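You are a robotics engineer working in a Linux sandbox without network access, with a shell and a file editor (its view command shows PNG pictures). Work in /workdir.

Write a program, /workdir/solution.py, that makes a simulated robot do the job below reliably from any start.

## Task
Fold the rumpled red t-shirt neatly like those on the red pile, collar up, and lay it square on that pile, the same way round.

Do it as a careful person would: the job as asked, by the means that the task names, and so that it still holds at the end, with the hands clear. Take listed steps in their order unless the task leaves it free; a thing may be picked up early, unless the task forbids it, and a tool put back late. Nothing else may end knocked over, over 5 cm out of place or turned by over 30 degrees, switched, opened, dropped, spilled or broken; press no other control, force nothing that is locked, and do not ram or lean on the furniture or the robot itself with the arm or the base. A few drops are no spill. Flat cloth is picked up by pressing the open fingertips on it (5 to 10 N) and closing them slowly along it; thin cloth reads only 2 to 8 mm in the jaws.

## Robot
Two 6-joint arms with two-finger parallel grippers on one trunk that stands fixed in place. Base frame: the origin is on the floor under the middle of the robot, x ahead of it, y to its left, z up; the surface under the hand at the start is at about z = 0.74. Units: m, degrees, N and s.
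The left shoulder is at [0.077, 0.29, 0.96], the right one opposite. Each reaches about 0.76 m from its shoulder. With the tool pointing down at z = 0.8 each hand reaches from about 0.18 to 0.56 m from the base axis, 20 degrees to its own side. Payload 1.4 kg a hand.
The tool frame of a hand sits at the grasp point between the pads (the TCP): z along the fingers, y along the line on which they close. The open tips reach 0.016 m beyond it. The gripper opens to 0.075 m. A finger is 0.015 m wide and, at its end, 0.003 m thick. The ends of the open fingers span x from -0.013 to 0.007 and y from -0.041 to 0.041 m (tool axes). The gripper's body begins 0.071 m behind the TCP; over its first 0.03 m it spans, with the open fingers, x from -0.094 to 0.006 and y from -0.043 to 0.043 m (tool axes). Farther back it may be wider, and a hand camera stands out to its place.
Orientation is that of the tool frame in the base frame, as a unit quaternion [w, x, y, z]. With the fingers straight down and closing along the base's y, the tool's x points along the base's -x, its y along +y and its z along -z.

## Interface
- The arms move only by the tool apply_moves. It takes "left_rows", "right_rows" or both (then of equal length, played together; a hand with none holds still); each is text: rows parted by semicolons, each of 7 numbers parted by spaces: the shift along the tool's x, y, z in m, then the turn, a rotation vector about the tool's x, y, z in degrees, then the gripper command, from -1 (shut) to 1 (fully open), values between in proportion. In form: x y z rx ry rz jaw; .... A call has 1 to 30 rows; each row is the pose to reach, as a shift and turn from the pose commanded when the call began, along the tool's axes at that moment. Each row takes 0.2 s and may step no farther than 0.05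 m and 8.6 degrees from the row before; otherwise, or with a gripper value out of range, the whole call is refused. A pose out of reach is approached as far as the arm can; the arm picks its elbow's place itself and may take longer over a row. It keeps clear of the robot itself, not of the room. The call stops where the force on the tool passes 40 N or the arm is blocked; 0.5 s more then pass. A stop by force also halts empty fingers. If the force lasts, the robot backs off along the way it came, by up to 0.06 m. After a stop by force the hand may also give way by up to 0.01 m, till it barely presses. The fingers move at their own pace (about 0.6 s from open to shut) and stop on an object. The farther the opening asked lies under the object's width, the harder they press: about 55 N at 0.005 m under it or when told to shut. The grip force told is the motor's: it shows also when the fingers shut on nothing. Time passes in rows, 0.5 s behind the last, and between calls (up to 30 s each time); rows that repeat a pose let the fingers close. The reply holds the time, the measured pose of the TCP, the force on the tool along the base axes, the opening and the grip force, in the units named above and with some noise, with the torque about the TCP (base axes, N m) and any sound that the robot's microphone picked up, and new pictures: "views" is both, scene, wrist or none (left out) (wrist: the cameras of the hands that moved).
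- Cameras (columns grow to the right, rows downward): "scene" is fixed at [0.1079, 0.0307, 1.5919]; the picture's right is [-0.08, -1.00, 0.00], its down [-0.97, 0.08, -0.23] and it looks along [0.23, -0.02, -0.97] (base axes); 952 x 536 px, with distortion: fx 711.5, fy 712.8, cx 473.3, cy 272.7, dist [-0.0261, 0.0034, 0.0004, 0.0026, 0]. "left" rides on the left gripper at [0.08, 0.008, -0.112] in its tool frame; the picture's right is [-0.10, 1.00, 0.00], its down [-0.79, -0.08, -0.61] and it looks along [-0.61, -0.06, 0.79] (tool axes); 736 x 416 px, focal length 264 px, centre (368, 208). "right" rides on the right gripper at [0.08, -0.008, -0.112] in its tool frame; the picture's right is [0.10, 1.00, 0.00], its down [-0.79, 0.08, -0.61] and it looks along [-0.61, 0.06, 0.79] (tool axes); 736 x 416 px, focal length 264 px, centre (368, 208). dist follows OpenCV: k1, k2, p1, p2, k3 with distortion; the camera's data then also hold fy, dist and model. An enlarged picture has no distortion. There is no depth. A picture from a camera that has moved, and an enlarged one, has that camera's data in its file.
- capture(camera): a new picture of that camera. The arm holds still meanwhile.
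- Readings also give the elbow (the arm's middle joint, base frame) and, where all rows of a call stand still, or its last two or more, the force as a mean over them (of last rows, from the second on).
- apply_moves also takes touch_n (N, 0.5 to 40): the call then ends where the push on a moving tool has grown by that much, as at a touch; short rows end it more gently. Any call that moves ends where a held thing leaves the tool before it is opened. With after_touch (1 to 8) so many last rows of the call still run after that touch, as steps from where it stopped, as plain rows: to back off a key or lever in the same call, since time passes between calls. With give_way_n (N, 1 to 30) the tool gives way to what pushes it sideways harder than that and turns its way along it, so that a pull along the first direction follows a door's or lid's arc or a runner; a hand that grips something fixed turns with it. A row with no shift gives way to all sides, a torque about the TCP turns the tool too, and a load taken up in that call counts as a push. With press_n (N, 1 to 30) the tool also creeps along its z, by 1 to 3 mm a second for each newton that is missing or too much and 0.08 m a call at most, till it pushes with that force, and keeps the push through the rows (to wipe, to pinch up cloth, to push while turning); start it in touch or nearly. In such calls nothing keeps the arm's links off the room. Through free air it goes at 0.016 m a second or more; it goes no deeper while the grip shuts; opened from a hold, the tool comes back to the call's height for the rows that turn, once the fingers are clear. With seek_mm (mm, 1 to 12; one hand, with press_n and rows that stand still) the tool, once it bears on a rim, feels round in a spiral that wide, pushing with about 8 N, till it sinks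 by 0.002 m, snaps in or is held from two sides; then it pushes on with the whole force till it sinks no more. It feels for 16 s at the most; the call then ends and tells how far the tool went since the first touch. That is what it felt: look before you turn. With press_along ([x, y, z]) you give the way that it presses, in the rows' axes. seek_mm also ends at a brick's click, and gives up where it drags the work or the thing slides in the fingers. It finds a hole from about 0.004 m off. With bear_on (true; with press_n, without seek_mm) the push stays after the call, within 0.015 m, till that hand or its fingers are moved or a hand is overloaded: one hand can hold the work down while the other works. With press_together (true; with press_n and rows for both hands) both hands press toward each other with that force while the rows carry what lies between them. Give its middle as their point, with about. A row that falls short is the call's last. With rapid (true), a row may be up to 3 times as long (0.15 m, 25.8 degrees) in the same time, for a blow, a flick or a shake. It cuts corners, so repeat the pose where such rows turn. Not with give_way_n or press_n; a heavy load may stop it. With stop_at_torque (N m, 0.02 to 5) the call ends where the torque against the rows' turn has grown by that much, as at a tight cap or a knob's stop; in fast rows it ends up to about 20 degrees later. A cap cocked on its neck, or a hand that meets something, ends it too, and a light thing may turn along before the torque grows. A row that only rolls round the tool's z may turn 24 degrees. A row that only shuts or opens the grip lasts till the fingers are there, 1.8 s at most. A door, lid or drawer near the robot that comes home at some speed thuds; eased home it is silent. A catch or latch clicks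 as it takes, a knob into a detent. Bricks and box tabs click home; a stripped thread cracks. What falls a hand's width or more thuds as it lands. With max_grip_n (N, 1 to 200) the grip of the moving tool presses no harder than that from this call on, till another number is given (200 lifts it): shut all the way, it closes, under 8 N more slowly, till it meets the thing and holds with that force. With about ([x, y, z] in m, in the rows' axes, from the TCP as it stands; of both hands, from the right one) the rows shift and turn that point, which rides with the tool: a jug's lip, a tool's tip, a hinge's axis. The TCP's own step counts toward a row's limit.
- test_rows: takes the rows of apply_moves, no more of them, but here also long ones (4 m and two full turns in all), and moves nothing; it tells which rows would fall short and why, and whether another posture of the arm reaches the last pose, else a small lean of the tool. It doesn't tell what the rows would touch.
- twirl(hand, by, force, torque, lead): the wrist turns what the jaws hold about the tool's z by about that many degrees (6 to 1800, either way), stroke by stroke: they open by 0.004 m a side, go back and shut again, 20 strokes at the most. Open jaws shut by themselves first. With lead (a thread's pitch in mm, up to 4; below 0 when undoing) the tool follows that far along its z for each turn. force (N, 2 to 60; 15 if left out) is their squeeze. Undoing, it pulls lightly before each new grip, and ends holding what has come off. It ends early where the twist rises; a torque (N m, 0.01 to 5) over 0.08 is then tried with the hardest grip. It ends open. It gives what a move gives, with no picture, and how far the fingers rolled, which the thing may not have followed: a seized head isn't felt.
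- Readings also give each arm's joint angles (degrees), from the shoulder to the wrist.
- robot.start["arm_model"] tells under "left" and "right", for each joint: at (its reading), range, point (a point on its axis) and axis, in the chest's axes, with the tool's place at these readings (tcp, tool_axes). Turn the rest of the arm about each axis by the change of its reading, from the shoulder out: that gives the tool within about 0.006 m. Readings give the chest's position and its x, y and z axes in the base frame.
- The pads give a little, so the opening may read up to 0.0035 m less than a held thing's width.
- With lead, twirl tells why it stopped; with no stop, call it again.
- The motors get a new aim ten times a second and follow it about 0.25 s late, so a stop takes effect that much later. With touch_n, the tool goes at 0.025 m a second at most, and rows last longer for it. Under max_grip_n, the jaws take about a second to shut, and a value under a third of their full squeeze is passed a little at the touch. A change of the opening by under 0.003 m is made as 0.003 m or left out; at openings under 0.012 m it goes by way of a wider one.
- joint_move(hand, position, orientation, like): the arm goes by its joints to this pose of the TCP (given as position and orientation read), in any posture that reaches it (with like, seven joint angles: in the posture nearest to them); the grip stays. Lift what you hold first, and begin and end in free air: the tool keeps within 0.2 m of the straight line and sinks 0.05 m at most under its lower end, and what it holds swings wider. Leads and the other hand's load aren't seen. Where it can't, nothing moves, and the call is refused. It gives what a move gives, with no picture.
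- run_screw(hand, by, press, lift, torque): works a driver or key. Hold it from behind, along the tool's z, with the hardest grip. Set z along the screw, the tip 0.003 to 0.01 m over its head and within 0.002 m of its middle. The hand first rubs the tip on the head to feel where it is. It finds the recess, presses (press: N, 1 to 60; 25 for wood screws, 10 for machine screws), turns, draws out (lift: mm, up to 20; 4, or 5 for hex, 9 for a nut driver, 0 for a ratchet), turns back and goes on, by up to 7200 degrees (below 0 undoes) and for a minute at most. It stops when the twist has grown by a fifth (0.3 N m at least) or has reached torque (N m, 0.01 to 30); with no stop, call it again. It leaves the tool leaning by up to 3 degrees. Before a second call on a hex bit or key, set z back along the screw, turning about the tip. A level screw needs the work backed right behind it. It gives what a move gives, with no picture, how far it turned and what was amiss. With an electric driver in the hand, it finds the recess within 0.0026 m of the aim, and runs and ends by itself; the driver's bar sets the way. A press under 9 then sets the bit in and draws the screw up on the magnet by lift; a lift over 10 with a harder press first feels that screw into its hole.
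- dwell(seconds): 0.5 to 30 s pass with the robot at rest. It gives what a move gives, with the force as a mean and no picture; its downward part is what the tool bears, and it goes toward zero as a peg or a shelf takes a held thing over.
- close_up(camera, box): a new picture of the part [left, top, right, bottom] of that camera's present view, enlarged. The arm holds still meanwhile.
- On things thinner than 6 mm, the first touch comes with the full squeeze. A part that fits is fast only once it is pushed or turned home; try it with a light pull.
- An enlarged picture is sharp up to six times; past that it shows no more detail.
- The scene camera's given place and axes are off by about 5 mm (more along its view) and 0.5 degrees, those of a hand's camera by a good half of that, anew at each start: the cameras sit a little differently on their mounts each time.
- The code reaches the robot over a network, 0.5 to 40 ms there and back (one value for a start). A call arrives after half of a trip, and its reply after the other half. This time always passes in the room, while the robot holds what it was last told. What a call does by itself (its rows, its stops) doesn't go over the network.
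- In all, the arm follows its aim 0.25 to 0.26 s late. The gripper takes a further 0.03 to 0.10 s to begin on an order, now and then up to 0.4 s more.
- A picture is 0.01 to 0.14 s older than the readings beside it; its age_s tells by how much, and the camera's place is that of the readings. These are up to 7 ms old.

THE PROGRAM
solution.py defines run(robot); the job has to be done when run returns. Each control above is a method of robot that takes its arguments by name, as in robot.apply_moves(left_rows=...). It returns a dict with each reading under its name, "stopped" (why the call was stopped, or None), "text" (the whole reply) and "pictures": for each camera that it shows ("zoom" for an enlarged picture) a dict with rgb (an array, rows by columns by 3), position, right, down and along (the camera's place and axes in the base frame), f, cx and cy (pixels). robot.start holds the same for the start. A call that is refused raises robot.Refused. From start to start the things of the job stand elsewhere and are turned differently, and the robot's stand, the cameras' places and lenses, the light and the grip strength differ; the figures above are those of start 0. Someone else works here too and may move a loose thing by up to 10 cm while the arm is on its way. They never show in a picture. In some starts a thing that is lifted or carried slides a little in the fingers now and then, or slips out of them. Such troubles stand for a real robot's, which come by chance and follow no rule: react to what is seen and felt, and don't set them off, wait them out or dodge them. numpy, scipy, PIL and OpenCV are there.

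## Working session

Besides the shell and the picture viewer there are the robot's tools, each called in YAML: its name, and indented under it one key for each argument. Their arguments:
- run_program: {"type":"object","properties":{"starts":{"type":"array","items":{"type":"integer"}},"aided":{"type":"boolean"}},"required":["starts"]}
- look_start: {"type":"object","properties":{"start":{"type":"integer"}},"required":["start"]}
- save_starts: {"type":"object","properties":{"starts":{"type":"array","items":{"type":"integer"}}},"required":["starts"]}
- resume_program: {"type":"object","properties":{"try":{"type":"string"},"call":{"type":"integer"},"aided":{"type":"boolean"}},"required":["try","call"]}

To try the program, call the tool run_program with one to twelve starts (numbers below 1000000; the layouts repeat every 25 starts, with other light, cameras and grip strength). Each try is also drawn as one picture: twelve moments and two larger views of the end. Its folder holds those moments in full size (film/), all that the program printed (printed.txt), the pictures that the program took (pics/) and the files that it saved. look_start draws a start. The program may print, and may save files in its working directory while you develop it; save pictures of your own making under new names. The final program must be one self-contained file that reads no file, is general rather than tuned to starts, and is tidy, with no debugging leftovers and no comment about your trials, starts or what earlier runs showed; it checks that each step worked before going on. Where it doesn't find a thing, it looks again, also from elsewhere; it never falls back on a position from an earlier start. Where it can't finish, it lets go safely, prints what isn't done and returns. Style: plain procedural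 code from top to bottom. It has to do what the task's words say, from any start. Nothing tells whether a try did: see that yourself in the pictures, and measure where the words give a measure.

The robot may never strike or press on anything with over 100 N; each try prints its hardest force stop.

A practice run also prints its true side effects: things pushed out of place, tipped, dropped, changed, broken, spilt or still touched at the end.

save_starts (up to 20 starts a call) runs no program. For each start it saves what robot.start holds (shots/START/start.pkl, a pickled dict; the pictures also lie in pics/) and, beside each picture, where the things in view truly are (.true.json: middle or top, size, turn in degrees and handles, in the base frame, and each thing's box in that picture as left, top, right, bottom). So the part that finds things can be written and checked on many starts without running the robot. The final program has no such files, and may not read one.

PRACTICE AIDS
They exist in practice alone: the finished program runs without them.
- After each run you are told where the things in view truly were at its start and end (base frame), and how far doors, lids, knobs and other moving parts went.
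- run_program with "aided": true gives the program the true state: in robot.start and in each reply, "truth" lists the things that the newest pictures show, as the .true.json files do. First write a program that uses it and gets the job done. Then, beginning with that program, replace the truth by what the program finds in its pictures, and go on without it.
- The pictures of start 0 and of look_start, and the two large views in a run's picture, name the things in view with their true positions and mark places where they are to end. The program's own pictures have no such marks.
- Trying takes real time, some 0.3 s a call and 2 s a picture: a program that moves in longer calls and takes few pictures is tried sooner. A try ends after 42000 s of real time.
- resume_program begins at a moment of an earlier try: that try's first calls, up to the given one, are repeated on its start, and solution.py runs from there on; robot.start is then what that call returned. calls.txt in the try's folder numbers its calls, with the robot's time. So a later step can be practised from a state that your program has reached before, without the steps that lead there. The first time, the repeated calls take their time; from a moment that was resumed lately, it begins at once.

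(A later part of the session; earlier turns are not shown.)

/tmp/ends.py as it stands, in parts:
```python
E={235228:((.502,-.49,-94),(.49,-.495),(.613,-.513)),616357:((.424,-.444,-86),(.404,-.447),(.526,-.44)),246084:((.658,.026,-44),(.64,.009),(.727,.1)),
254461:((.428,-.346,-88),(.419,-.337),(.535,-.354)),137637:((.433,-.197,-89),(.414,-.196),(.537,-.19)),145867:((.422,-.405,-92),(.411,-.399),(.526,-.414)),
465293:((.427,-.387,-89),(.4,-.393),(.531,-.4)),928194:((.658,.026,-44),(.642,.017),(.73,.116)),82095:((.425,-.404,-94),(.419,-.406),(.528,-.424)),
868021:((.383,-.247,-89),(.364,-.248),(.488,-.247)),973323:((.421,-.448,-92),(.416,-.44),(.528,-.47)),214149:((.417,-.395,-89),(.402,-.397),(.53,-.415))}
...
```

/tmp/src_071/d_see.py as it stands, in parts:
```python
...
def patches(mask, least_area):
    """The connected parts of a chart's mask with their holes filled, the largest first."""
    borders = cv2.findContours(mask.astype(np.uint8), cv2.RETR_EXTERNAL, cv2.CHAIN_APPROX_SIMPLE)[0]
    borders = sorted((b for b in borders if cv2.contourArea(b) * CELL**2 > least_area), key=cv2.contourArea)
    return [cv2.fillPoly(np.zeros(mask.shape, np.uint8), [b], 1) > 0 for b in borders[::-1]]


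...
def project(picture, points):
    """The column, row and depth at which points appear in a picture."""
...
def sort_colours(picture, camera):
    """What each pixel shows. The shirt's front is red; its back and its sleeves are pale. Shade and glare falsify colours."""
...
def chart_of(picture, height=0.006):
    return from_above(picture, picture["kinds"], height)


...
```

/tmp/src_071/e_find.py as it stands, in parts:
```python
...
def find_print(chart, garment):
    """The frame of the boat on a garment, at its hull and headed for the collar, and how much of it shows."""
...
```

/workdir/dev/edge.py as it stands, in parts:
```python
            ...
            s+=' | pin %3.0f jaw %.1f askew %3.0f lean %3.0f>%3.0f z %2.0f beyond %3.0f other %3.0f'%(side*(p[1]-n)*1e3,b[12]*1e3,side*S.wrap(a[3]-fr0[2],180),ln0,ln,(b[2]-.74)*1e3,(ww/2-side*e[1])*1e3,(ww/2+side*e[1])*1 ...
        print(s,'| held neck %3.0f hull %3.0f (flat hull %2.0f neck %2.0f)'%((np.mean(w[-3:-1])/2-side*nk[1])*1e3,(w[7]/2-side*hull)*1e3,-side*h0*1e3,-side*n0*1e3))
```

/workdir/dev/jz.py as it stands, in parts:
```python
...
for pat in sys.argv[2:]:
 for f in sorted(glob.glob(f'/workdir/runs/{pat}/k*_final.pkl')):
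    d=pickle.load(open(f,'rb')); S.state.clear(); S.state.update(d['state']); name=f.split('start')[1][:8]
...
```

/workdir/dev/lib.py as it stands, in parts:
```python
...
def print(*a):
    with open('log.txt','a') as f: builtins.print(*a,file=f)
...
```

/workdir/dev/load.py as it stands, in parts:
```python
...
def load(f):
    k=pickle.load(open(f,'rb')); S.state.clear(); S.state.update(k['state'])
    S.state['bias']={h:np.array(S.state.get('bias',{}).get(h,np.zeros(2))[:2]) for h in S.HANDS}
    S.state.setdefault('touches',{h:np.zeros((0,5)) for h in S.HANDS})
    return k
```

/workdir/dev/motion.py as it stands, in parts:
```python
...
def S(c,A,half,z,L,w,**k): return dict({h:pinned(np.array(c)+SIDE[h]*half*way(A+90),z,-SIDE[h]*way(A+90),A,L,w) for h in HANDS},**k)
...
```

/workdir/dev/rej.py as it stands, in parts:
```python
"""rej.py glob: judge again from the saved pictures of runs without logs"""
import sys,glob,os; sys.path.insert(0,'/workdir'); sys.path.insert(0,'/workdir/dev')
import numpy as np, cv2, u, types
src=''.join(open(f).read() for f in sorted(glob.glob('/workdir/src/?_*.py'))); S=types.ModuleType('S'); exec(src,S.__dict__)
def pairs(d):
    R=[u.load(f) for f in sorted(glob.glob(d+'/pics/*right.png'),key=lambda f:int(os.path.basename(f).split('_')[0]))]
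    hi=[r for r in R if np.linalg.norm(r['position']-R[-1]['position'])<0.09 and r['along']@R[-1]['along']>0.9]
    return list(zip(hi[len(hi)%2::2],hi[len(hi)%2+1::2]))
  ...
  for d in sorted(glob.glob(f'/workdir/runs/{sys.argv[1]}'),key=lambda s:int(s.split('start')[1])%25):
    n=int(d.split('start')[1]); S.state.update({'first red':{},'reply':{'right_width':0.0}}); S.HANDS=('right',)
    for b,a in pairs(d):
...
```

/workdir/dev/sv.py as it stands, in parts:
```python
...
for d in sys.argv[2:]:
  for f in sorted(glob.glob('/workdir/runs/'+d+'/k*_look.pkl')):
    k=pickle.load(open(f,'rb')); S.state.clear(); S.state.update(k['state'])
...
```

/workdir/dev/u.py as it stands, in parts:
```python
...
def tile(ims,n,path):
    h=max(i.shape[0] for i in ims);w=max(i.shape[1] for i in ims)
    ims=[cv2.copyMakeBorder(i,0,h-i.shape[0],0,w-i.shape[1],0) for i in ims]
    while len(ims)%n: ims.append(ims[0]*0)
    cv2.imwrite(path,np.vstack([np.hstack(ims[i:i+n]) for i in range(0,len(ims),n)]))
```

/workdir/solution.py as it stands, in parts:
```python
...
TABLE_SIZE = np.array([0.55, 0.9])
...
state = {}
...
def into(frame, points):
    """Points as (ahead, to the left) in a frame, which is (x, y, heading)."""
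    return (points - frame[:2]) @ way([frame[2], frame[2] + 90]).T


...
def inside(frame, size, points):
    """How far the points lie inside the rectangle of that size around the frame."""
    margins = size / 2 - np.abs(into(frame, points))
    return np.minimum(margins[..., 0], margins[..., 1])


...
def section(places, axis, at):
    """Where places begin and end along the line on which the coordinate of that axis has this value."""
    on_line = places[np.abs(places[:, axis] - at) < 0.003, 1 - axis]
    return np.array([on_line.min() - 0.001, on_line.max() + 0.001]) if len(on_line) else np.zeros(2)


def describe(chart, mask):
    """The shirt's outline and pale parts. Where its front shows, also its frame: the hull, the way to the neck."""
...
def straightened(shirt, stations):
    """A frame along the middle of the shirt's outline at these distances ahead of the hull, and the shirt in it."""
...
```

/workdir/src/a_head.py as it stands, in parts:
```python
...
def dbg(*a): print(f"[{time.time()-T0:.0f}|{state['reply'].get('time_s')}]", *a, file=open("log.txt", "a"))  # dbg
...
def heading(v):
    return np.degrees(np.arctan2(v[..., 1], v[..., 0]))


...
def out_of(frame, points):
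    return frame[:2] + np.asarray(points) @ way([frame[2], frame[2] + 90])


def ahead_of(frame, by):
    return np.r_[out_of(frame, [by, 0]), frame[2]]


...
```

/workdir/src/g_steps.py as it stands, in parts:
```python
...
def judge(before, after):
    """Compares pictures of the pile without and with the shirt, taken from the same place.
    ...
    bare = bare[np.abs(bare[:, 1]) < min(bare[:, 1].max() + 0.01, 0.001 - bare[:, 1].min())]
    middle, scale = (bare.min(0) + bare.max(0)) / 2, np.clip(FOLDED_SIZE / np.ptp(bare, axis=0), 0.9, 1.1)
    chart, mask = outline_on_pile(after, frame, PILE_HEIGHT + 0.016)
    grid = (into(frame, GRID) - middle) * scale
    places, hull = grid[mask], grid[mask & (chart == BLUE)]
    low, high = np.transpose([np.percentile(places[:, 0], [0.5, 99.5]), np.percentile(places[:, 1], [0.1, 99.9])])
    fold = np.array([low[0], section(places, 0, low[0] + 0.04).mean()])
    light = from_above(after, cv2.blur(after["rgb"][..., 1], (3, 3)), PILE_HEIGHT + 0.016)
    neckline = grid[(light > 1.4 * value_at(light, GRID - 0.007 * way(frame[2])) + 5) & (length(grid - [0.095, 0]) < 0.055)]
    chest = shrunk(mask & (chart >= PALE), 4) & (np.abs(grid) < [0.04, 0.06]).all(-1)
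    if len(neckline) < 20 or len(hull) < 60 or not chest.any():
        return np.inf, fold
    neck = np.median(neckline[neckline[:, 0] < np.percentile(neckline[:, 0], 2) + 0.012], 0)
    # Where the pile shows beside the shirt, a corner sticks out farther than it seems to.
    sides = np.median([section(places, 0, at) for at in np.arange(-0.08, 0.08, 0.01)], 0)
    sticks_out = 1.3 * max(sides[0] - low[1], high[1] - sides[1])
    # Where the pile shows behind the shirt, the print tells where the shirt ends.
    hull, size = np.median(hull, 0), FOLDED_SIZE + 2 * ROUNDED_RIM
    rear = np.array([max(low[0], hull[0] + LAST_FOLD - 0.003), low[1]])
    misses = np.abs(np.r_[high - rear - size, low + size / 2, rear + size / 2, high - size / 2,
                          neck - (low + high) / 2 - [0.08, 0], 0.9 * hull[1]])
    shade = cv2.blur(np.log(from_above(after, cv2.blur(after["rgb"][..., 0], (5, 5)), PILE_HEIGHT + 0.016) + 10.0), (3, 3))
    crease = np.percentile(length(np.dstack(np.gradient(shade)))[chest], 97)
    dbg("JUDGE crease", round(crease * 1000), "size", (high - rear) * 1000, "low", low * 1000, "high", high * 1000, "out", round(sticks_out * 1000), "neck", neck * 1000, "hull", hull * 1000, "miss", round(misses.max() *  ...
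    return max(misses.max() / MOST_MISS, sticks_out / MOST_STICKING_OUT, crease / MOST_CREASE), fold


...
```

View /workdir/pics/a.png

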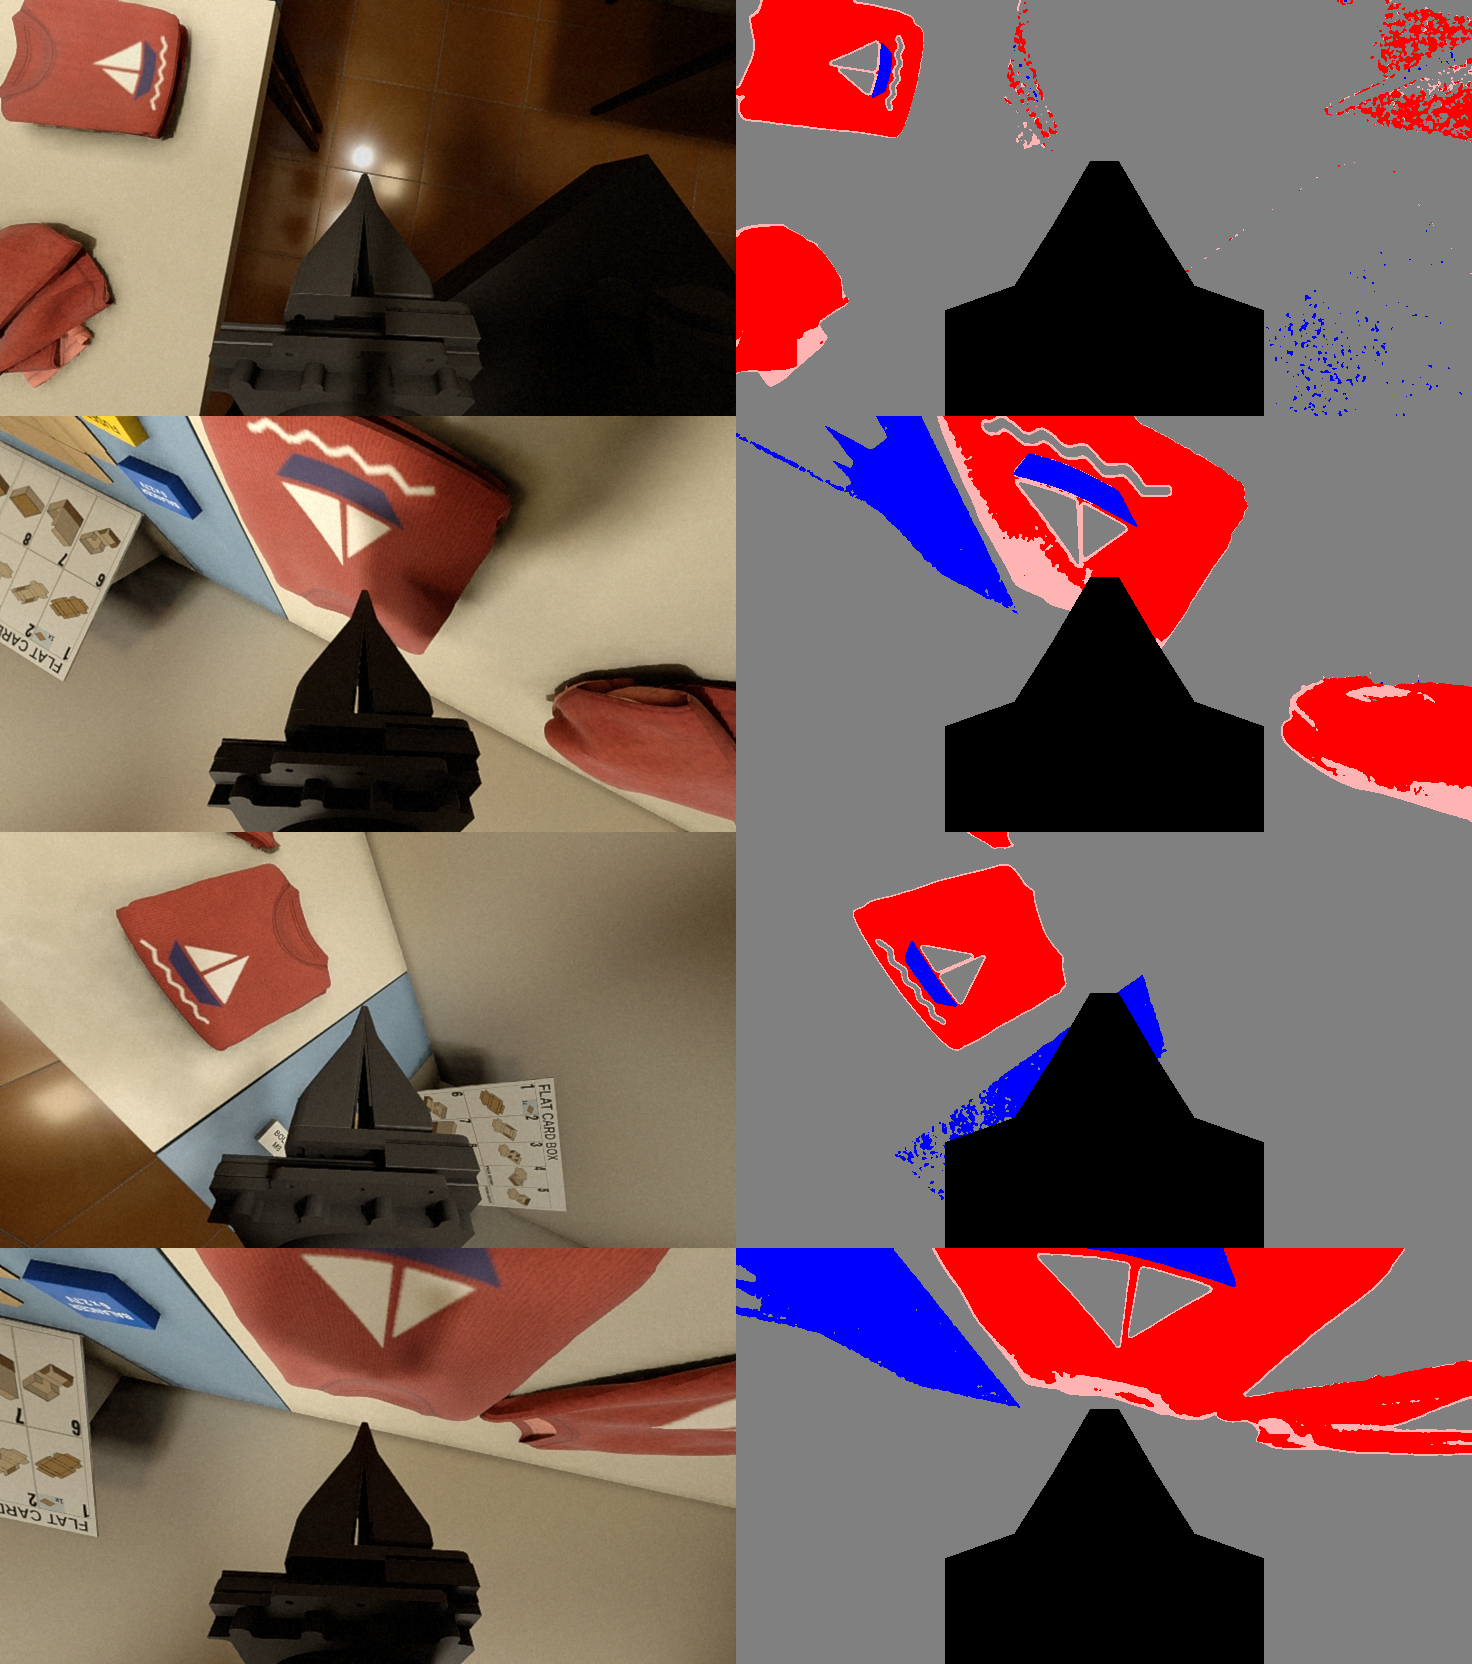

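```bash
cd /workdir && python3 - <<'EOF'
import cv2,numpy as np,sys,glob,pickle
sys.path.insert(0,'dev'); sys.path.insert(0,'.'); import u, solution as S
def top(p,fr,z,n=360):
    g=np.stack(np.meshgrid((n/2-np.arange(n))*.001,(n/2-np.arange(n))*.001,indexing='ij'),-1)
    c,r,_=S.project(p,np.dstack([S.out_of(fr,g),np.full((n,n),S.TABLE+z)]))
    im=cv2.remap(p['rgb'],c.astype(np.float32),r.astype(np.float32),cv2.INTER_CUBIC)[...,::-1].copy()
    cv2.rectangle(im,(180-94,180-114),(180+94,180+114),(0,255,0),1); return im
T=[]
for n in (30709,30714,30719):
    d=f'runs/072_start{n}'; P=np.array([.658,.026,46.]); row=[]
    k=pickle.load(open(glob.glob(d+'/*final.pkl')[0],'rb'))
    z=k['strip zoom']; row.append(top(z,k['fold'],.01,n=480)[60:420,60:420] if 0 else cv2.resize(top(z,k['fold'],.01,n=500),(360,360)))
    for f in sorted(glob.glob(d+'/*laid.pkl')):
        row.append(top(pickle.load(open(f,'rb'))['scene'],P,.06))
    row+= [np.zeros((360,360,3),np.uint8)]*(4-len(row))
    row.append(top(k['after'],k['state']['pile'],.055)); T+=row
u.tile(T,5,'pics/a.png')
EOF
for n in 30714 30719; do sed -n '/insets/,$p' runs/072_start$n/log.txt | grep -v -E 'F=.*w=0.07' | cut -c1-260; done
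```

```text
[1149|123.3] insets [-49, -61, -72, -79]
[1152|127.8]     |r [ 0.62  -0.093  1.025] [-62.  30.  50.] e=[-4.  2.  2.] F=[-6.9, 0.4, -1.5] w=0.0 
[1155|130.6]     |r [0.625 0.01  0.844] [48. 30. 30.] e=[-0.  0.  1.] F=[8.6, 4.4, 0.8] w=0.0 
[1156|130.6] pile felt [0.657 0.027] 0.000976 False
[1156|130.6] ONTO PILE [ 0.433  0.198 15.934] [ 0.655  0.027 46.267]
[1158|133.5] register left offset [-0.007  0.012 -0.   ] [ 1.  -1.9 -1.4] fit 0.99
[1159|133.5] register right offset [-0.009  0.022  0.005] [-1.9  1.4 -2.7] fit 0.96
[1240|140.2] touch left -5 expected -3
[1240|140.2] touch right 16 expected 15
[1278|142.0]     |l [0.416 0.25  0.742] [-74.  10. -41.] e=[ 3. -7.  5.] F=[-2.5, -0.4, 6.4] w=0.0073 |r [0.44  0.181 0.764] [100.  -4.  42.] e=[4. 7. 8.] F=[7.4, 6.3, 3.0] w=0.0073 
[1302|142.7]     |l [0.414 0.253 0.762] [-74.  10. -39.] e=[ 0. -2.  0.] F=[1.3, 0.4, -3.9] w=0.0073 |r [0.437 0.178 0.781] [100.  -5.  40.] e=[1. 2. 1.] F=[-9.3, -8.1, 1.9] w=0.0073 
[1378|146.9]     |l [0.677 0.115 1.022] [-53.  50. -30.] e=[-2.  2. -3.] F=[-11.0, 4.1, -4.6] w=0.007 |r [0.743 0.063 1.061] [135.  60.  61.] e=[-1.  4.  8.] F=[-12.2, -4.9, -0.5] w=0.007 
[1449|150.4]     |l [ 0.564 -0.011  0.796] [-46.  41. -30.] e=[5. 1. 5.] F=[0.2, 0.4, 2.9] w=0.007 |r [ 0.625 -0.064  0.818] [134.  11.  41.] e=[1. 3. 5.] F=[6.7, 1.9, -0.3] w=0.007 
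[1450|150.4] marks [ 0.076 -0.009] wanted [0.079, np.float64(-0.012528535051747468)]
[1487|154.8]     |l [0.202 0.559 0.958] [-8.  0.  0.] e=[ 2. -1. -2.] F=[2.1, 2.4, 0.9] w=0.0339 |r [ 0.139 -0.578  0.957] [-4. -0.  0.] e=[-1.  2. -3.] F=[2.6, -4.5, 1.9] w=0.0339 
[1490|158.2]     |r [ 0.623 -0.095  1.021] [-62.  30.  50.] e=[-1.  0. -2.] F=[-6.9, 0.3, -2.1] w=0.0 
[1491|158.2] JUDGE crease 13 size [215.988 216.664] low [-124.012 -119.173] high [98.    97.491] out 17 neck [ 68.015 -11.595] hull [-63.988  -7.214] miss 29 [94.556 98.64 ]
[1493|161.7]     |r [ 0.139 -0.58   0.963] [-62.   0.   0.] e=[-1. -0.  3.] F=[0.7, -3.8, 1.9] w=0.035 
[1124|127.8] insets [-52, -63, -70, -82, -90]
[1128|132.9]     |r [ 0.616 -0.09   1.022] [-62.  29.  50.] e=[-3.  3. -1.] F=[-8.1, -0.3, -1.6] w=0.0 
[1130|135.7]     |r [0.624 0.005 0.836] [47. 30. 30.] e=[-2. -0. -2.] F=[-9.7, -4.7, -0.4] w=0.0 
[1131|135.7] pile felt [0.655 0.03 ] 0.001016 False
[1131|135.7] ONTO PILE [ 0.42   0.191 17.341] [ 0.654  0.027 45.309]
[1134|139.2] register left offset [-0.004  0.007  0.004] [ 1.3 -0.3  0.8] fit 1.0
[1134|139.2] register right offset [-0.002  0.017  0.003] [-1.3  0.9 -0.5] fit 0.93
[1214|145.3] touch left 1 expected -1
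[1214|145.3] touch right 4 expected 6
[1262|147.3]     |l [0.408 0.232 0.748] [-73.  12. -41.] e=[ 4. -7.  5.] F=[0.5, -0.5, 6.5] w=0.007 |r [0.427 0.179 0.755] [-67.  -9.  31.] e=[-1.  6.  9.] F=[10.0, 5.6, 1.5] w=0.0077 
[1278|148.1]     |l [0.403 0.235 0.765] [-73.  12. -39.] e=[-1. -2.  0.] F=[-0.1, 0.3, -2.9] w=0.007 |r [0.428 0.173 0.772] [-68.  -9.  30.] e=[-1.  2.  1.] F=[7.3, 5.2, -1.2] w=0.0077 
[1382|152.6]     |l [0.684 0.109 1.033] [-52.  50. -40.] e=[ 2.  1. -1.] F=[-12.1, 2.3, -3.2] w=0.0068 |r [0.736 0.063 1.046] [-66.  79.  31.] e=[-4.  2. -2.] F=[-14.5, -5.0, 0.7] w=0.0075 
[1462|156.2]     |l [ 0.567 -0.017  0.802] [-49.  42. -30.] e=[ 7. -1.  4.] F=[1.2, -0.2, 4.4] w=0.007 |r [ 0.62  -0.058  0.808] [-36.  21.  41.] e=[1. 4. 5.] F=[-8.4, -1.6, 0.5] w=0.0075 
[1464|156.2] marks [ 0.07  -0.043] wanted [0.079, np.float64(-0.013792068239681082)]
[1585|159.8]     |l [0.683 0.11  1.034] [-52.  50. -40.] e=[ 1.  2. -1.] F=[-7.9, 1.7, -4.5] w=0.0068 |r [0.737 0.064 1.043] [-65.  79.  31.] e=[-4.  2. -5.] F=[4.7, 3.8, -1.3] w=0.0075 
[1690|163.5]     |l [0.549 0.006 0.803] [-49.  41. -30.] e=[ 1. -1.  5.] F=[-5.8, 3.0, 3.3] w=0.0068 |r [ 0.608 -0.038  0.808] [-36.  21.  40.] e=[1. 2. 5.] F=[-11.1, -0.6, 2.7] w=0.0075 
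[1692|163.5] marks [ 0.075 -0.018] wanted [0.079, np.float64(-0.013792068239681082)]
[1731|167.8]     |l [0.196 0.558 0.957] [-8. -0. -0.] e=[-4. -2. -3.] F=[-2.1, -4.4, -1.7] w=0.0338 |r [ 0.139 -0.579  0.961] [-36.   0.   0.] e=[-1.  1.  1.] F=[2.2, -5.3, 0.6] w=0.0343 
[1734|171.3]     |r [ 0.616 -0.093  1.025] [-61.  30.  50.] e=[-3.  0.  2.] F=[1.9, -1.0, 0.0] w=0.0 
[1735|171.3] JUDGE crease 30 size [216.723 219.235] low [-115.455 -107.335] high [108.054 111.9  ] out 10 neck [ 68.667 -27.19 ] hull [-54.669  21.956] miss 31 [ 99.4   100.626]
[1737|174.8]     |r [ 0.14  -0.58   0.964] [-62.   0.   0.] e=[-0. -0.  4.] F=[0.8, -3.3, 0.7] w=0.035 
```

View /workdir/pics/a.png

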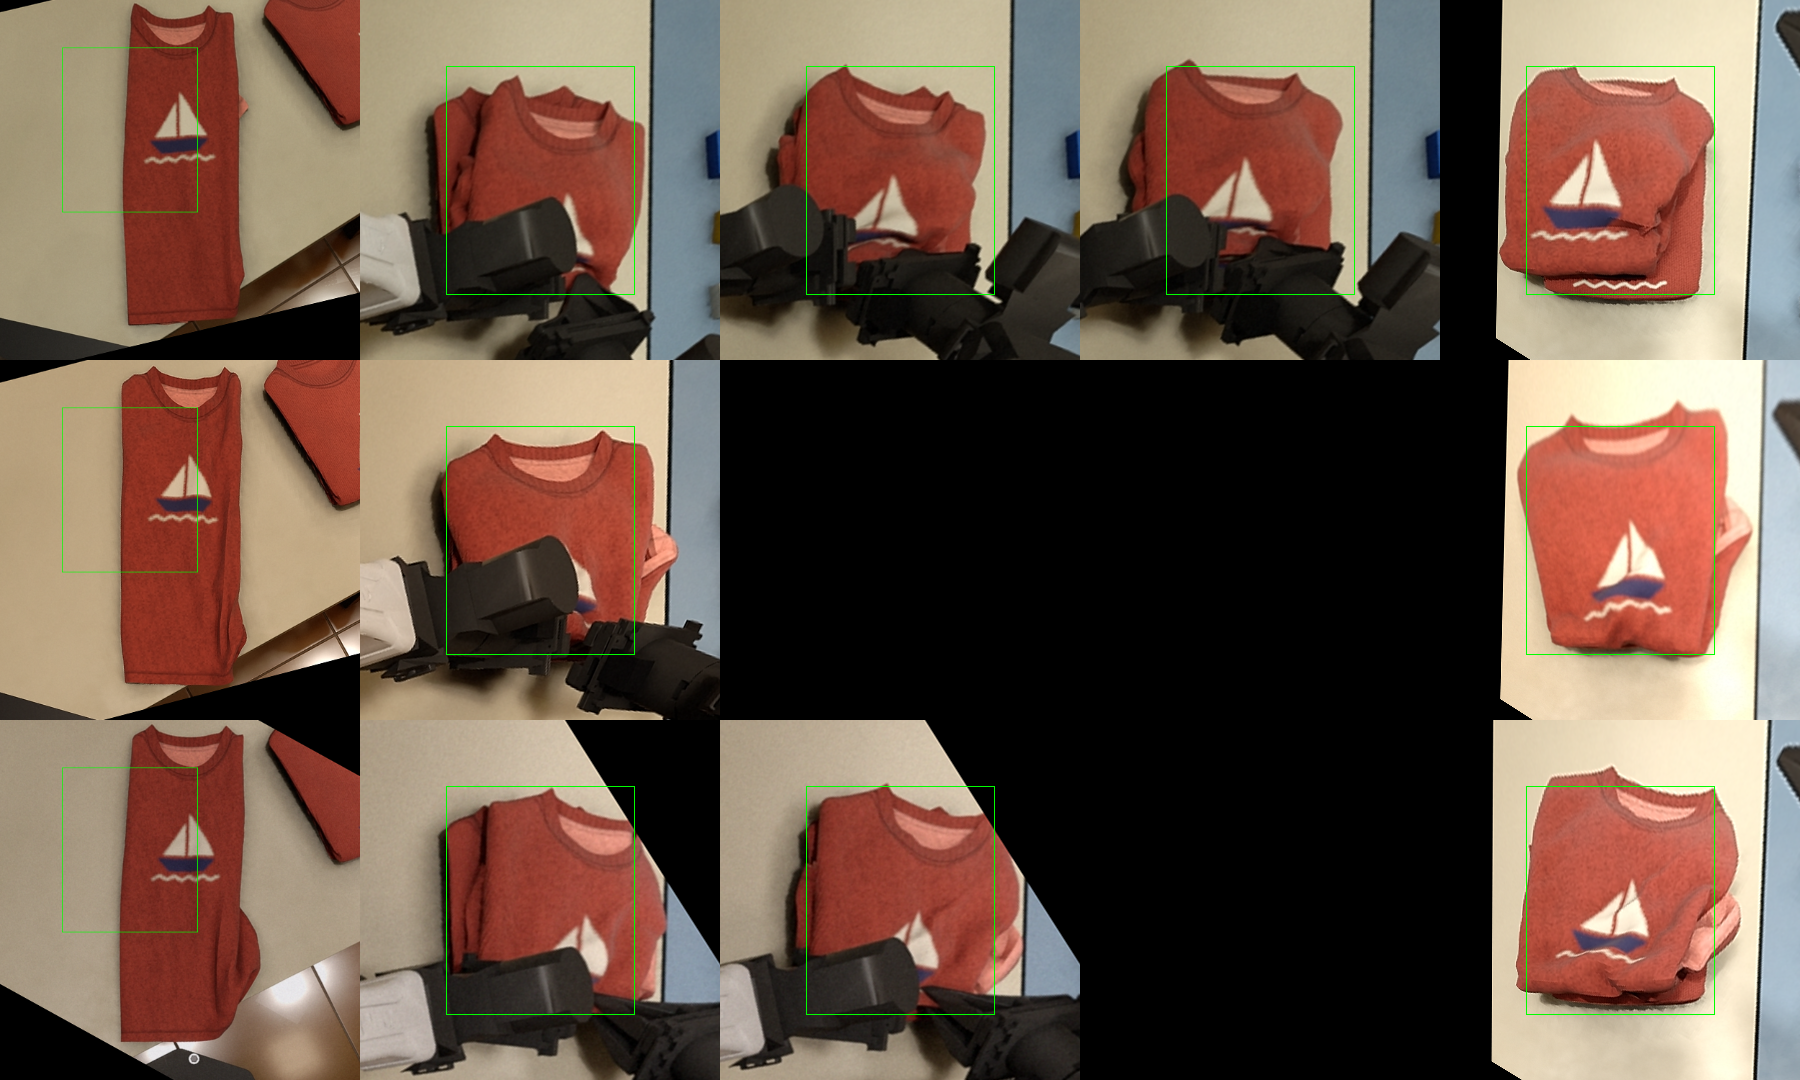

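```bash
cd /workdir && cat > /tmp/bulge.py <<'EOF'
import os,sys,pickle,glob,re,numpy as np; sys.path.insert(0,'/workdir'); import solution as S
from solution import *
S.dbg=lambda *a:0
for d in sorted(glob.glob('/workdir/runs/0[5-7]*'),key=lambda s:(int(s.split('start')[1])%25,s)):
    n=int(d.split('start')[1]); 
    if int(d[14:17])<int(sys.argv[1]) or not os.path.exists(d+'/log.txt'): continue
    if len(sys.argv)>2 and n%25 not in eval(sys.argv[2]): continue
    log=open(d+'/log.txt').read(); J=[l for l in log.split('\n') if 'JUDGE' in l]; finals=sorted(glob.glob(d+'/k*_final.pkl'))
    looks=sorted(glob.glob(d+'/k*_look.pkl'))
    for f in looks:
        k=pickle.load(open(f,'rb')); state.clear(); state.update(k['state'])
        if k['mask'] is None: continue
        sh=describe(k['chart'],k['mask'])
        if sh['neck'] is None: continue
        fr,pl=straightened(sh,np.arange(-0.08,0.13,0.02)); st=np.arange(-0.22,0.15,0.02)
        R=np.array([section(pl,0,a) for a in st]); w=np.ptp(R,axis=1)
        if not (0.13<np.median(w)<0.2 and section(pl,1,0)[0]<-0.2): continue
        corner=[inside(state['table'],TABLE_SIZE,out_of(fr,[-0.25,s*0.08])) for s in (-1,1)]
        nxt=[i for i,g in enumerate(finals) if g>f and not any(f<l<g for l in looks)]
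        j=re.sub(r'\.\d+','',J[nxt[0]].split('JUDGE')[1]) if nxt and nxt[0]<len(J) else ''
        print(d[14:],n%25,os.path.basename(f)[:3],'hd %4.0f'%fr[2],'in %4.0f %4.0f'%tuple(np.array(corner)*1000),'bulge R %3.0f L %3.0f'%(-(R[:7,0].min()-np.median(R[7:,0]))*1000,(R[:7,1].max()-np.median(R[7:,1]))*1000),'neck %3.0f'%(into(fr,sh['neck'])[1]*1000),re.sub(r' +',' ',j)[:125])
EOF
python3 /tmp/bulge.py 56 | cut -c1-200
```

```text
058_start5201 1 k14 hd   25 in  129   63 bulge R   8 L   0 neck  -5 
058_start5201 1 k21 hd  -11 in   56   87 bulge R  12 L   0 neck  16  crease 22 size [219 171] low [-111 -85 ] high [108 86] out 2 neck [80 -0] hull [-68 6] miss 10 [101 99]
064_start7102 2 k14 hd   21 in  120   62 bulge R  13 L   5 neck  -7  crease 26 size [213 187] low [-112 -85 ] high [100 102] out 4 neck [64 -7 ] hull [-82 6] miss 17 [100 98]
069_start8102 2 k14 hd   24 in  113   47 bulge R  16 L   2 neck -10  crease 20 size [227 202] low [-116 -106] high [110 96] out 10 neck [ 71 -31] hull [-66 -4] miss 26 [100 98]
063_start6003 3 k14 hd   16 in   52    6 bulge R  -0 L   4 neck   4  crease 31 size [224 173] low [-119 -89] high [105 84 ] out 6 neck [57 -6] hull [-86 8] miss 11 [102 101]
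064_start7108 8 k14 hd   16 in   69   25 bulge R  -1 L   9 neck   6  crease 34 size [213 200] low [-116 -97] high [ 97 103] out 5 neck [71 20] hull [-74 18] miss 18 [104 103]
057_start4109 9 k14 hd   13 in  -46   40 bulge R  16 L   2 neck  11  size [227 197] low [-116 -95] high [111 102] out 9 neck [75 0] hull [-68 23] miss 21 [102 101]
057_start4134 9 k14 hd   10 in  -33   57 bulge R  13 L   1 neck  28 
057_start4134 9 k41 hd  -56 in  173  183 bulge R  -4 L  -3 neck -11  size [214 226] low [-114 -104] high [100 122] out 8 neck [61 12] hull [-54 16] miss 45 [102 104]
058_start5209 9 k14 hd   12 in  -32   54 bulge R  18 L   8 neck  15 
058_start5209 9 k38 hd   14 in  -48   35 bulge R  26 L   9 neck   7 
058_start5209 9 k51 hd   13 in  -45   40 bulge R  11 L   5 neck  11  crease 16 size [214 186] low [-116 -99] high [97 87] out 7 neck [64 -0] hull [-70 0] miss 13 [100 100]
063_start6209 9 k14 hd   12 in  -51   36 bulge R  10 L  -3 neck  19 
063_start6209 9 k27 hd   14 in  -57   24 bulge R   3 L   0 neck  18  crease 13 size [225 188] low [-119 -96] high [106 91 ] out 3 neck [65 3] hull [-67 6] miss 8 [102 101]
064_start7109 9 k11 hd   11 in  -16   73 bulge R  18 L   2 neck   3  crease 15 size [205 185] low [-118 -94] high [87 90] out 3 neck [67 10] hull [-74 2] miss 24 [103 102]
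064_start7134 9 k14 hd   14 in  -42   42 bulge R  10 L   6 neck  24 
064_start7134 9 k27 hd   11 in  -34   57 bulge R   7 L  -2 neck  21  crease 16 size [228 201. ] low [-122 -97] high [106 103] out 1 neck [61 15] hull [-73 -11] miss 19 [101 100]
069_start8109 9 k14 hd   13 in  -42   42 bulge R  14 L   1 neck   9  crease 16 size [212 214] low [-121 -107] high [ 94 107] out 11 neck [70 6] hull [-61 14] miss 27 [101 100]
072_start30709 9 k14 hd   12 in  -34   56 bulge R  12 L  -1 neck   9  crease 95 size [197 204] low [-116 -88] high [106 116] out 5 neck [93 10] hull [-37 39] miss 35 [102 101]
069_start8111 11 k14 hd   25 in   91   26 bulge R   5 L   8 neck  -3  crease 26 size [214 177] low [-115 -90] high [99 86] out 7 neck [73 19] hull [-61 7] miss 22 [98 99]
063_start6012 12 k14 hd   22 in   77   19 bulge R   6 L  -0 neck   8  crease 38 size [215 193] low [-114 -101] high [101 92] out 6 neck [64 0 ] hull [-77 4] miss 11 [102 100 ]
063_start6013 13 k16 hd   -4 in   90  102 bulge R   7 L  -0 neck   7  crease 36 size [222 188] low [-114 -97] high [107 91] out 14 neck [89 -5] hull [-60 5] miss 20 [103 102 ]
063_start6013 13 k36 hd    1 in   95   94 bulge R   4 L   0 neck  -4  crease 37 size [232 200] low [-115 -95] high [117 105] out 11 neck [81 -5] hull [-66 6] miss 19 [102 101]
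064_start7113 13 k14 hd  -12 in   67   99 bulge R  13 L   2 neck   5  crease 26 size [228 197] low [-114 -100] high [114 96 ] out 18 neck [89 3 ] hull [-61 13] miss 16 [99 98]
069_start8113 13 k11 hd   30 in  165   84 bulge R  14 L   9 neck  -4  crease 26 size [221 192] low [-114 -94] high [107 97] out 4 neck [84 7 ] hull [-56 8] miss 8 [99 98 ]
057_start4114 14 k14 hd   18 in  -42   32 bulge R   9 L  -0 neck  -0  size [218 209] low [-114 -115] high [103 94] out 8 neck [88 20] hull [-55 6] miss 31 [90. 95]
058_start5014 14 k14 hd   17 in  -54   23 bulge R  36 L   0 neck  -3  crease 14 size [212 199] low [-114 -115] high [97 84] out 8 neck [ 73 -13] hull [-68 3] miss 24 [91 97]
058_start5014 14 k38 hd   13 in  -34   50 bulge R  31 L   2 neck -10 
058_start5014 14 k54 hd   19 in  -41   30 bulge R  20 L   3 neck  -5  crease 18 size [219 228] low [-115 -119] high [103 108] out 14 neck [ 78 -16] hull [-58 21 ] miss 46 [92 97]
063_start6114 14 k14 hd   16 in  -30   48 bulge R   9 L   2 neck  -3  crease 12 size [222 202] low [-116 -110] high [106 92] out 20 neck [77 -0] hull [-58 5] miss 21 [90. 95]
063_start6214 14 k14 hd   21 in  -39   24 bulge R  47 L  -0 neck  -3 
063_start6214 14 k68 hd   31 in  -78  -43 bulge R   1 L   4 neck  -6 
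063_start6214 14 k84 hd   18 in  -39   31 bulge R  -6 L   1 neck   5  crease 18 size [221 200 ] low [-124 -116] high [97 84] out 11 neck [68 10] hull [-70 -14] miss 26 [90. 94]
064_start7114 14 k14 hd   16 in  -30   47 bulge R   6 L  -3 neck  -2  crease 12 size [214 210] low [-115 -110] high [98 99] out 4 neck [ 69 -12] hull [-67 2] miss 28 [ 94 100]
064_start7139 14 k11 hd   15 in  -33   46 bulge R   3 L   8 neck   0  crease 20 size [209 208] low [-115 -108] high [94 99] out 4 neck [75 4] hull [-71 2 ] miss 26 [93 99]
069_start8114 14 k14 hd   16 in  -41   38 bulge R  12 L  -0 neck  -0  crease 15 size [213 206] low [-116 -104] high [101 101] out 17 neck [80 9] hull [-55 16] miss 18 [94 98]
072_start30714 14 k14 hd   15 in  -35   43 bulge R   8 L  -1 neck -11  crease 13 size [215 216] low [-124 -119] high [98. 97] out 17 neck [ 68 -11] hull [-63 -7] miss 29 [94 98 ]
072_start955789 14 k14 hd    9 in  -37   59 bulge R  29 L   1 neck  -6 
064_start7115 15 k14 hd    6 in   82   66 bulge R   3 L   1 neck  -2  crease 31 size [224 175] low [-118 -89] high [105 86] out 3 neck [92 4] hull [-70 -6 ] miss 26 [100 98]
063_start6016 16 k14 hd    6 in  106   88 bulge R   9 L   2 neck  -2  crease 23 size [210 180] low [-107 -91] high [102 88] out 8 neck [64 -9] hull [-76 -0] miss 11 [101 99 ]
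057_start4119 19 k14 hd   15 in  -46   32 bulge R  37 L   4 neck -10  size [204 202] low [-115 -114] high [89 87] out 9 neck [ 66 -21] hull [-75 -7] miss 24 [99 99]
058_start5019 19 k14 hd   13 in  -30   53 bulge R  31 L   1 neck  -4  crease 15 size [222 193] low [-114 -107] high [108 86] out 3 neck [100 -0] hull [-58 -7] miss 30 [98 97]
058_start5019 19 k31 hd   13 in  -33   51 bulge R  22 L   6 neck  -3  crease 17 size [225 200] low [-114 -114] high [110 85] out 9 neck [ 78 -14] hull [-55 -10] miss 24 [97 98]
058_start5019 19 k48 hd   13 in  -34   51 bulge R  21 L   1 neck  -5  crease 18 size [212 191] low [-116 -91] high [ 96 100] out 8 neck [70 -8] hull [-79 12] miss 15 [97 98]
059_start5019 19 k03 hd   15 in  -24   56 bulge R  14 L   2 neck  -6 
060_start5019 19 k03 hd   15 in  -33   48 bulge R  20 L   7 neck  -5 
061_start5019 19 k03 hd   15 in  -39   40 bulge R  11 L   1 neck  -6 
062_start5019 19 k03 hd   15 in  -37   43 bulge R   8 L  -1 neck  -4  crease 20 size [214 183] low [-115 -83] high [99 99 ] out 2 neck [72 4] hull [-78 10] miss 11 [97 97]
063_start6119 19 k14 hd   14 in  -34   50 bulge R  17 L  -0 neck  -7  crease 17 size [225 195] low [-115 -110] high [109 85] out 13 neck [ 82 -16] hull [-62 5] miss 20 [93 93]
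064_start7119 19 k14 hd   12 in  -33   53 bulge R  17 L   2 neck  -3  crease 13 size [217 182] low [-116 -95] high [101 87] out 8 neck [86 -5] hull [-68 5] miss 21 [ 99 100]
064_start7144 19 k14 hd   13 in  -50   36 bulge R  25 L  -4 neck  -2  crease 16 size [217 206] low [-116 -96] high [101 109] out 11 neck [79 -7] hull [-62 20] miss 24 [101 102]
072_start30719 19 k14 hd   16 in  -50   28 bulge R  28 L   4 neck  -4  crease 30 size [216 219] low [-115 -107] high [108 111 ] out 10 neck [ 68 -27 ] hull [-54 21] miss 31 [ 99 100]
057_start4122 22 k14 hd   14 in   -3   81 bulge R  32 L   4 neck  13  size [199 209] low [-113 -105] high [ 86 103] out 5 neck [43 0] hull [-77 4 ] miss 27 [ 92 107]
057_start4147 22 k14 hd   14 in    2   85 bulge R  40 L  11 neck  13 
057_start4147 22 k50 hd  -58 in  213  149 bulge R  13 L  -1 neck -16  size [212 211] low [-156 -124] high [56 86 ] out 28 neck [ 52 -18] hull [-119 -28] miss 55 [90. 90.]
058_start5022 22 k14 hd   13 in  -12   72 bulge R  22 L  11 neck  19 
058_start5022 22 k30 hd   11 in   -4   85 bulge R  27 L  10 neck  11 
058_start5022 22 k49 hd   12 in   -5   82 bulge R  18 L   9 neck   8  crease 56 size [185 221 ] low [-115 -106] high [ 69 114] out 7 neck [39 7] hull [-80 4] miss 41 [ 90. 105]
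058_start5047 22 k14 hd   13 in   -6   78 bulge R  18 L  13 neck  15 
058_start5047 22 k30 hd   12 in    5   92 bulge R  18 L  10 neck   5  crease 20 size [214 195] low [-115 -107] high [98 88] out 1 neck [63 0] hull [-75 -10] miss 16 [108 107]
063_start6122 22 k14 hd   13 in    8   95 bulge R  24 L   3 neck  12  crease 15 size [222 211] low [-115 -117] high [106 93] out 8 neck [75 6] hull [-64 -7] miss 30 [108 106]
063_start6222 22 k14 hd   12 in   -0   88 bulge R  25 L   3 neck  14 
063_start6222 22 k27 hd   11 in   -0   90 bulge R  14 L   4 neck  22  crease 28 size [189 206] low [-119 -105] high [ 69 100 ] out 5 neck [56 -0] hull [-85 6] miss 41 [ 91 107]
064_start7147 22 k14 hd   10 in    9  100 bulge R  16 L   0 neck  18  crease 16 size [209 204] low [-116 -93] high [ 93 111] out 4 neck [70 21] hull [-73 20] miss 23 [104 106 ]
069_start8122 22 k12 hd   12 in   12   99 bulge R  17 L  -1 neck  13  crease 23 size [228 202] low [-117 -110] high [111 92] out 7 neck [75 0 ] hull [-64 -10] miss 17 [106 105]
063_start6023 23 k14 hd   17 in   62   18 bulge R   1 L  12 neck  -1  crease 21 size [221 180] low [-116 -82 ] high [104 97] out 0 neck [68 -0] hull [-77 23] miss 21 [100 99]
```

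```bash
cd /workdir && cat >> /tmp/ends.py <<'EOF'
E.update({30714:((.658,.026,-44),(.65,.007),(.733,.092)),30709:((.658,.026,-44),(.638,.045),(.734,.112)),30719:((.658,.026,-44),(.64,.018),(.75,.075))})
EOF
cat > dev/neck.py <<'EOF'
"""neck.py: the last judged view of the runs with known ends, from above, with the neckline found"""
import sys,glob,os; sys.path.insert(0,'/workdir'); sys.path.insert(0,'/workdir/dev'); sys.path.insert(0,'/tmp')
import numpy as np, cv2, u, types
from ends import E
from rej import pairs
src=''.join(open(f).read() for f in sorted(glob.glob('/workdir/src/?_*.py')))
src=src.replace('    dbg("JUDGE crease"','    state["loc"] = locals()\n    dbg("JUDGE crease"')
S=types.ModuleType('S'); exec(src,S.__dict__); S.dbg=lambda *a:0
T=[]
for d in sorted(glob.glob('/workdir/runs/07[012]*'),key=lambda s:int(s.split('start')[1])%25):
    n=int(d.split('start')[1])
    if n==955789: continue
    P,mid,neck=map(np.array,E[n][:3]); P=P+[0,0,90]
    S.state.update({'first red':{},'reply':{'right_width':0.0}}); S.HANDS=('right',)
    b,a=pairs(d)[-1]
    for p in (b,a): p['kinds']=S.sort_colours(p,'right')
    ch=S.chart_of(b,.042); F=[S.ahead_of(f,.08) for f,k in (S.find_print(ch,p) for p in S.patches(ch>=S.PALE,0.012)) if k>0.6]
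    S.state['pile']=min(F,key=lambda f:f[1]); m=S.judge(b,a)[0]; L=S.state['loc']
    nl=L['neckline']; ext=np.percentile(nl[:,1],[3,97])
    print(n,n%25,'miss %.2f'%m,'true top',(S.into(P,neck)*1000).round(),'neck',(L['neck']*1000).round(),'ext',(ext*1000).round(),'w %.0f mid %.0f'%(np.ptp(ext)*1000,ext.mean()*1000),'hull',(L['hull']*1000).round(),'turn %.0f'%S.heading(L['neck']-L['hull']),'box mid %.0f'%((L['low']+L['high'])[1]*500), 'sides mid %.0f'%(L['sides'].mean()*1000))
    N=270; g=np.stack(np.meshgrid((N/2-np.arange(N))*.0011,(N/2-np.arange(N))*.0011,indexing='ij'),-1)
    c,r,_=S.project(a,np.dstack([S.out_of(L['frame'],g/L['scale']+L['middle']),np.full((N,N),S.TABLE+.058)]))
    im=cv2.remap(a['rgb'],c.astype(np.float32),r.astype(np.float32),cv2.INTER_CUBIC)[...,::-1].copy()
    px=lambda a,b:(int(N/2-b/.0011),int(N/2-a/.0011))
    cv2.rectangle(im,px(.114,.094),px(-.114,-.094),(0,255,0),1)
    for q in nl: cv2.circle(im,px(*q),0,(255,255,0),-1)
    cv2.circle(im,px(*S.into(P,neck)),3,(255,0,0),-1); cv2.putText(im,f'{n} L{n%25} {m:.2f}',(2,12),0,0.45,(255,0,0),1); T.append(im)
u.tile(T,7,'/workdir/pics/a.png')
EOF
python3 dev/neck.py
```

```text
329075 0 miss 0.60 true top [109.  12.] neck [76.  8.] ext [-49.  47.] w 96 mid -1 hull [-62.  13.] turn -2 box mid 2 sides mid 2
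912776 1 miss 0.53 true top [109.   8.] neck [81. -2.] ext [-45.  47.] w 92 mid 1 hull [-65.   6.] turn -3 box mid 8 sides mid 7
878577 2 miss 0.55 true top [102.   4.] neck [68. -9.] ext [-50.  46.] w 96 mid -2 hull [-59.  12.] turn -9 box mid 4 sides mid 7
653153 3 miss 0.55 true top [110.  -3.] neck [82.  6.] ext [-46.  44.] w 90 mid -1 hull [-61.   6.] turn -0 box mid -1 sides mid -1
235228 3 miss 0.71 true top [112. -15.] neck [73. -7.] ext [-47.  49.] w 96 mid 1 hull [-61. -19.] turn 5 box mid 1 sides mid -1
658904 4 miss 0.53 true top [104.  13.] neck [77. 14.] ext [-49.  49.] w 97 mid 0 hull [-64.  15.] turn -0 box mid 5 sides mid 5
160380 5 miss 0.63 true top [102.  26.] neck [79. 15.] ext [-48.  49.] w 97 mid 0 hull [-61.  17.] turn -1 box mid -1 sides mid 1
856406 6 miss 0.60 true top [101. -10.] neck [68. -8.] ext [-48.  49.] w 98 mid 1 hull [-72.   1.] turn -4 box mid 6 sides mid 3
616357 7 miss 0.37 true top [102.  -3.] neck [70. -0.] ext [-46.  46.] w 92 mid -0 hull [-70.  -0.] turn -0 box mid -3 sides mid -1
462958 8 miss 0.57 true top [99.  7.] neck [76. 16.] ext [-49.  50.] w 99 mid 0 hull [-64.  11.] turn 2 box mid 10 sides mid 8
30709 9 miss 1.57 true top [115.   5.] neck [94. 10.] ext [-49.  45.] w 95 mid -2 hull [-37.  39.] turn -13 box mid 14 sides mid 16
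246084 9 miss 0.53 true top [101.   2.] neck [67.  6.] ext [-48.  48.] w 96 mid -0 hull [-60.  12.] turn -3 box mid 1 sides mid 1
254461 11 miss 0.59 true top [107. -12.] neck [82. -8.] ext [-49.  49.] w 98 mid 0 hull [-67.   3.] turn -4 box mid 7 sides mid 4
137637 12 miss 0.73 true top [104.   5.] neck [69. -3.] ext [-46.  45.] w 91 mid -1 hull [-65.  -5.] turn 1 box mid -2 sides mid -1
428113 13 miss 0.73 true top [111.   8.] neck [77.  5.] ext [-41.  47.] w 89 mid 3 hull [-56.  10.] turn -2 box mid -0 sides mid 1
30714 14 miss 1.26 true top [100.  -8.] neck [ 70. -12.] ext [-50.  50.] w 100 mid 0 hull [-63.  -7.] turn -2 box mid -12 sides mid -8
829615 15 miss 0.51 true top [ 88. -58.] neck [ 78. -21.] ext [-50.  48.] w 99 mid -1 hull [-58.  -1.] turn -8 box mid -9 sides mid -7
145867 17 miss 0.53 true top [104.  -5.] neck [75. -3.] ext [-49.  48.] w 98 mid -1 hull [-60.  15.] turn -8 box mid 5 sides mid 6
465293 18 miss 0.59 true top [104. -15.] neck [77.  6.] ext [-49.  50.] w 99 mid 0 hull [-60.  -5.] turn 5 box mid 1 sides mid -1
928194 19 miss 0.77 true top [115.  11.] neck [73.  3.] ext [-41.  44.] w 85 mid 1 hull [-64. -11.] turn 6 box mid 5 sides mid 4
30719 19 miss 1.17 true top [ 99. -32.] neck [ 68. -27.] ext [-50.  48.] w 99 mid -1 hull [-55.  21.] turn -21 box mid 2 sides mid -0
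82095 20 miss 0.72 true top [104. -13.] neck [70. -4.] ext [-49.  46.] w 95 mid -1 hull [-71.   9.] turn -5 box mid -1 sides mid 2
868021 21 miss 0.85 true top [105.  -2.] neck [73. -6.] ext [-45.  45.] w 90 mid -0 hull [-70.  -4.] turn -1 box mid 3 sides mid -1
978572 22 miss 0.59 true top [115.  12.] neck [82. 10.] ext [-38.  46.] w 84 mid 4 hull [-54.   8.] turn 1 box mid -3 sides mid -3
973323 23 miss 0.69 true top [108. -18.] neck [ 78. -14.] ext [-50.  47.] w 96 mid -2 hull [-61.  16.] turn -12 box mid 3 sides mid 7
214149 24 miss 0.56 true top [113. -22.] neck [ 83. -16.] ext [-50.  48.] w 98 mid -1 hull [-51.  -5.] turn -5 box mid -2 sides mid -1
```

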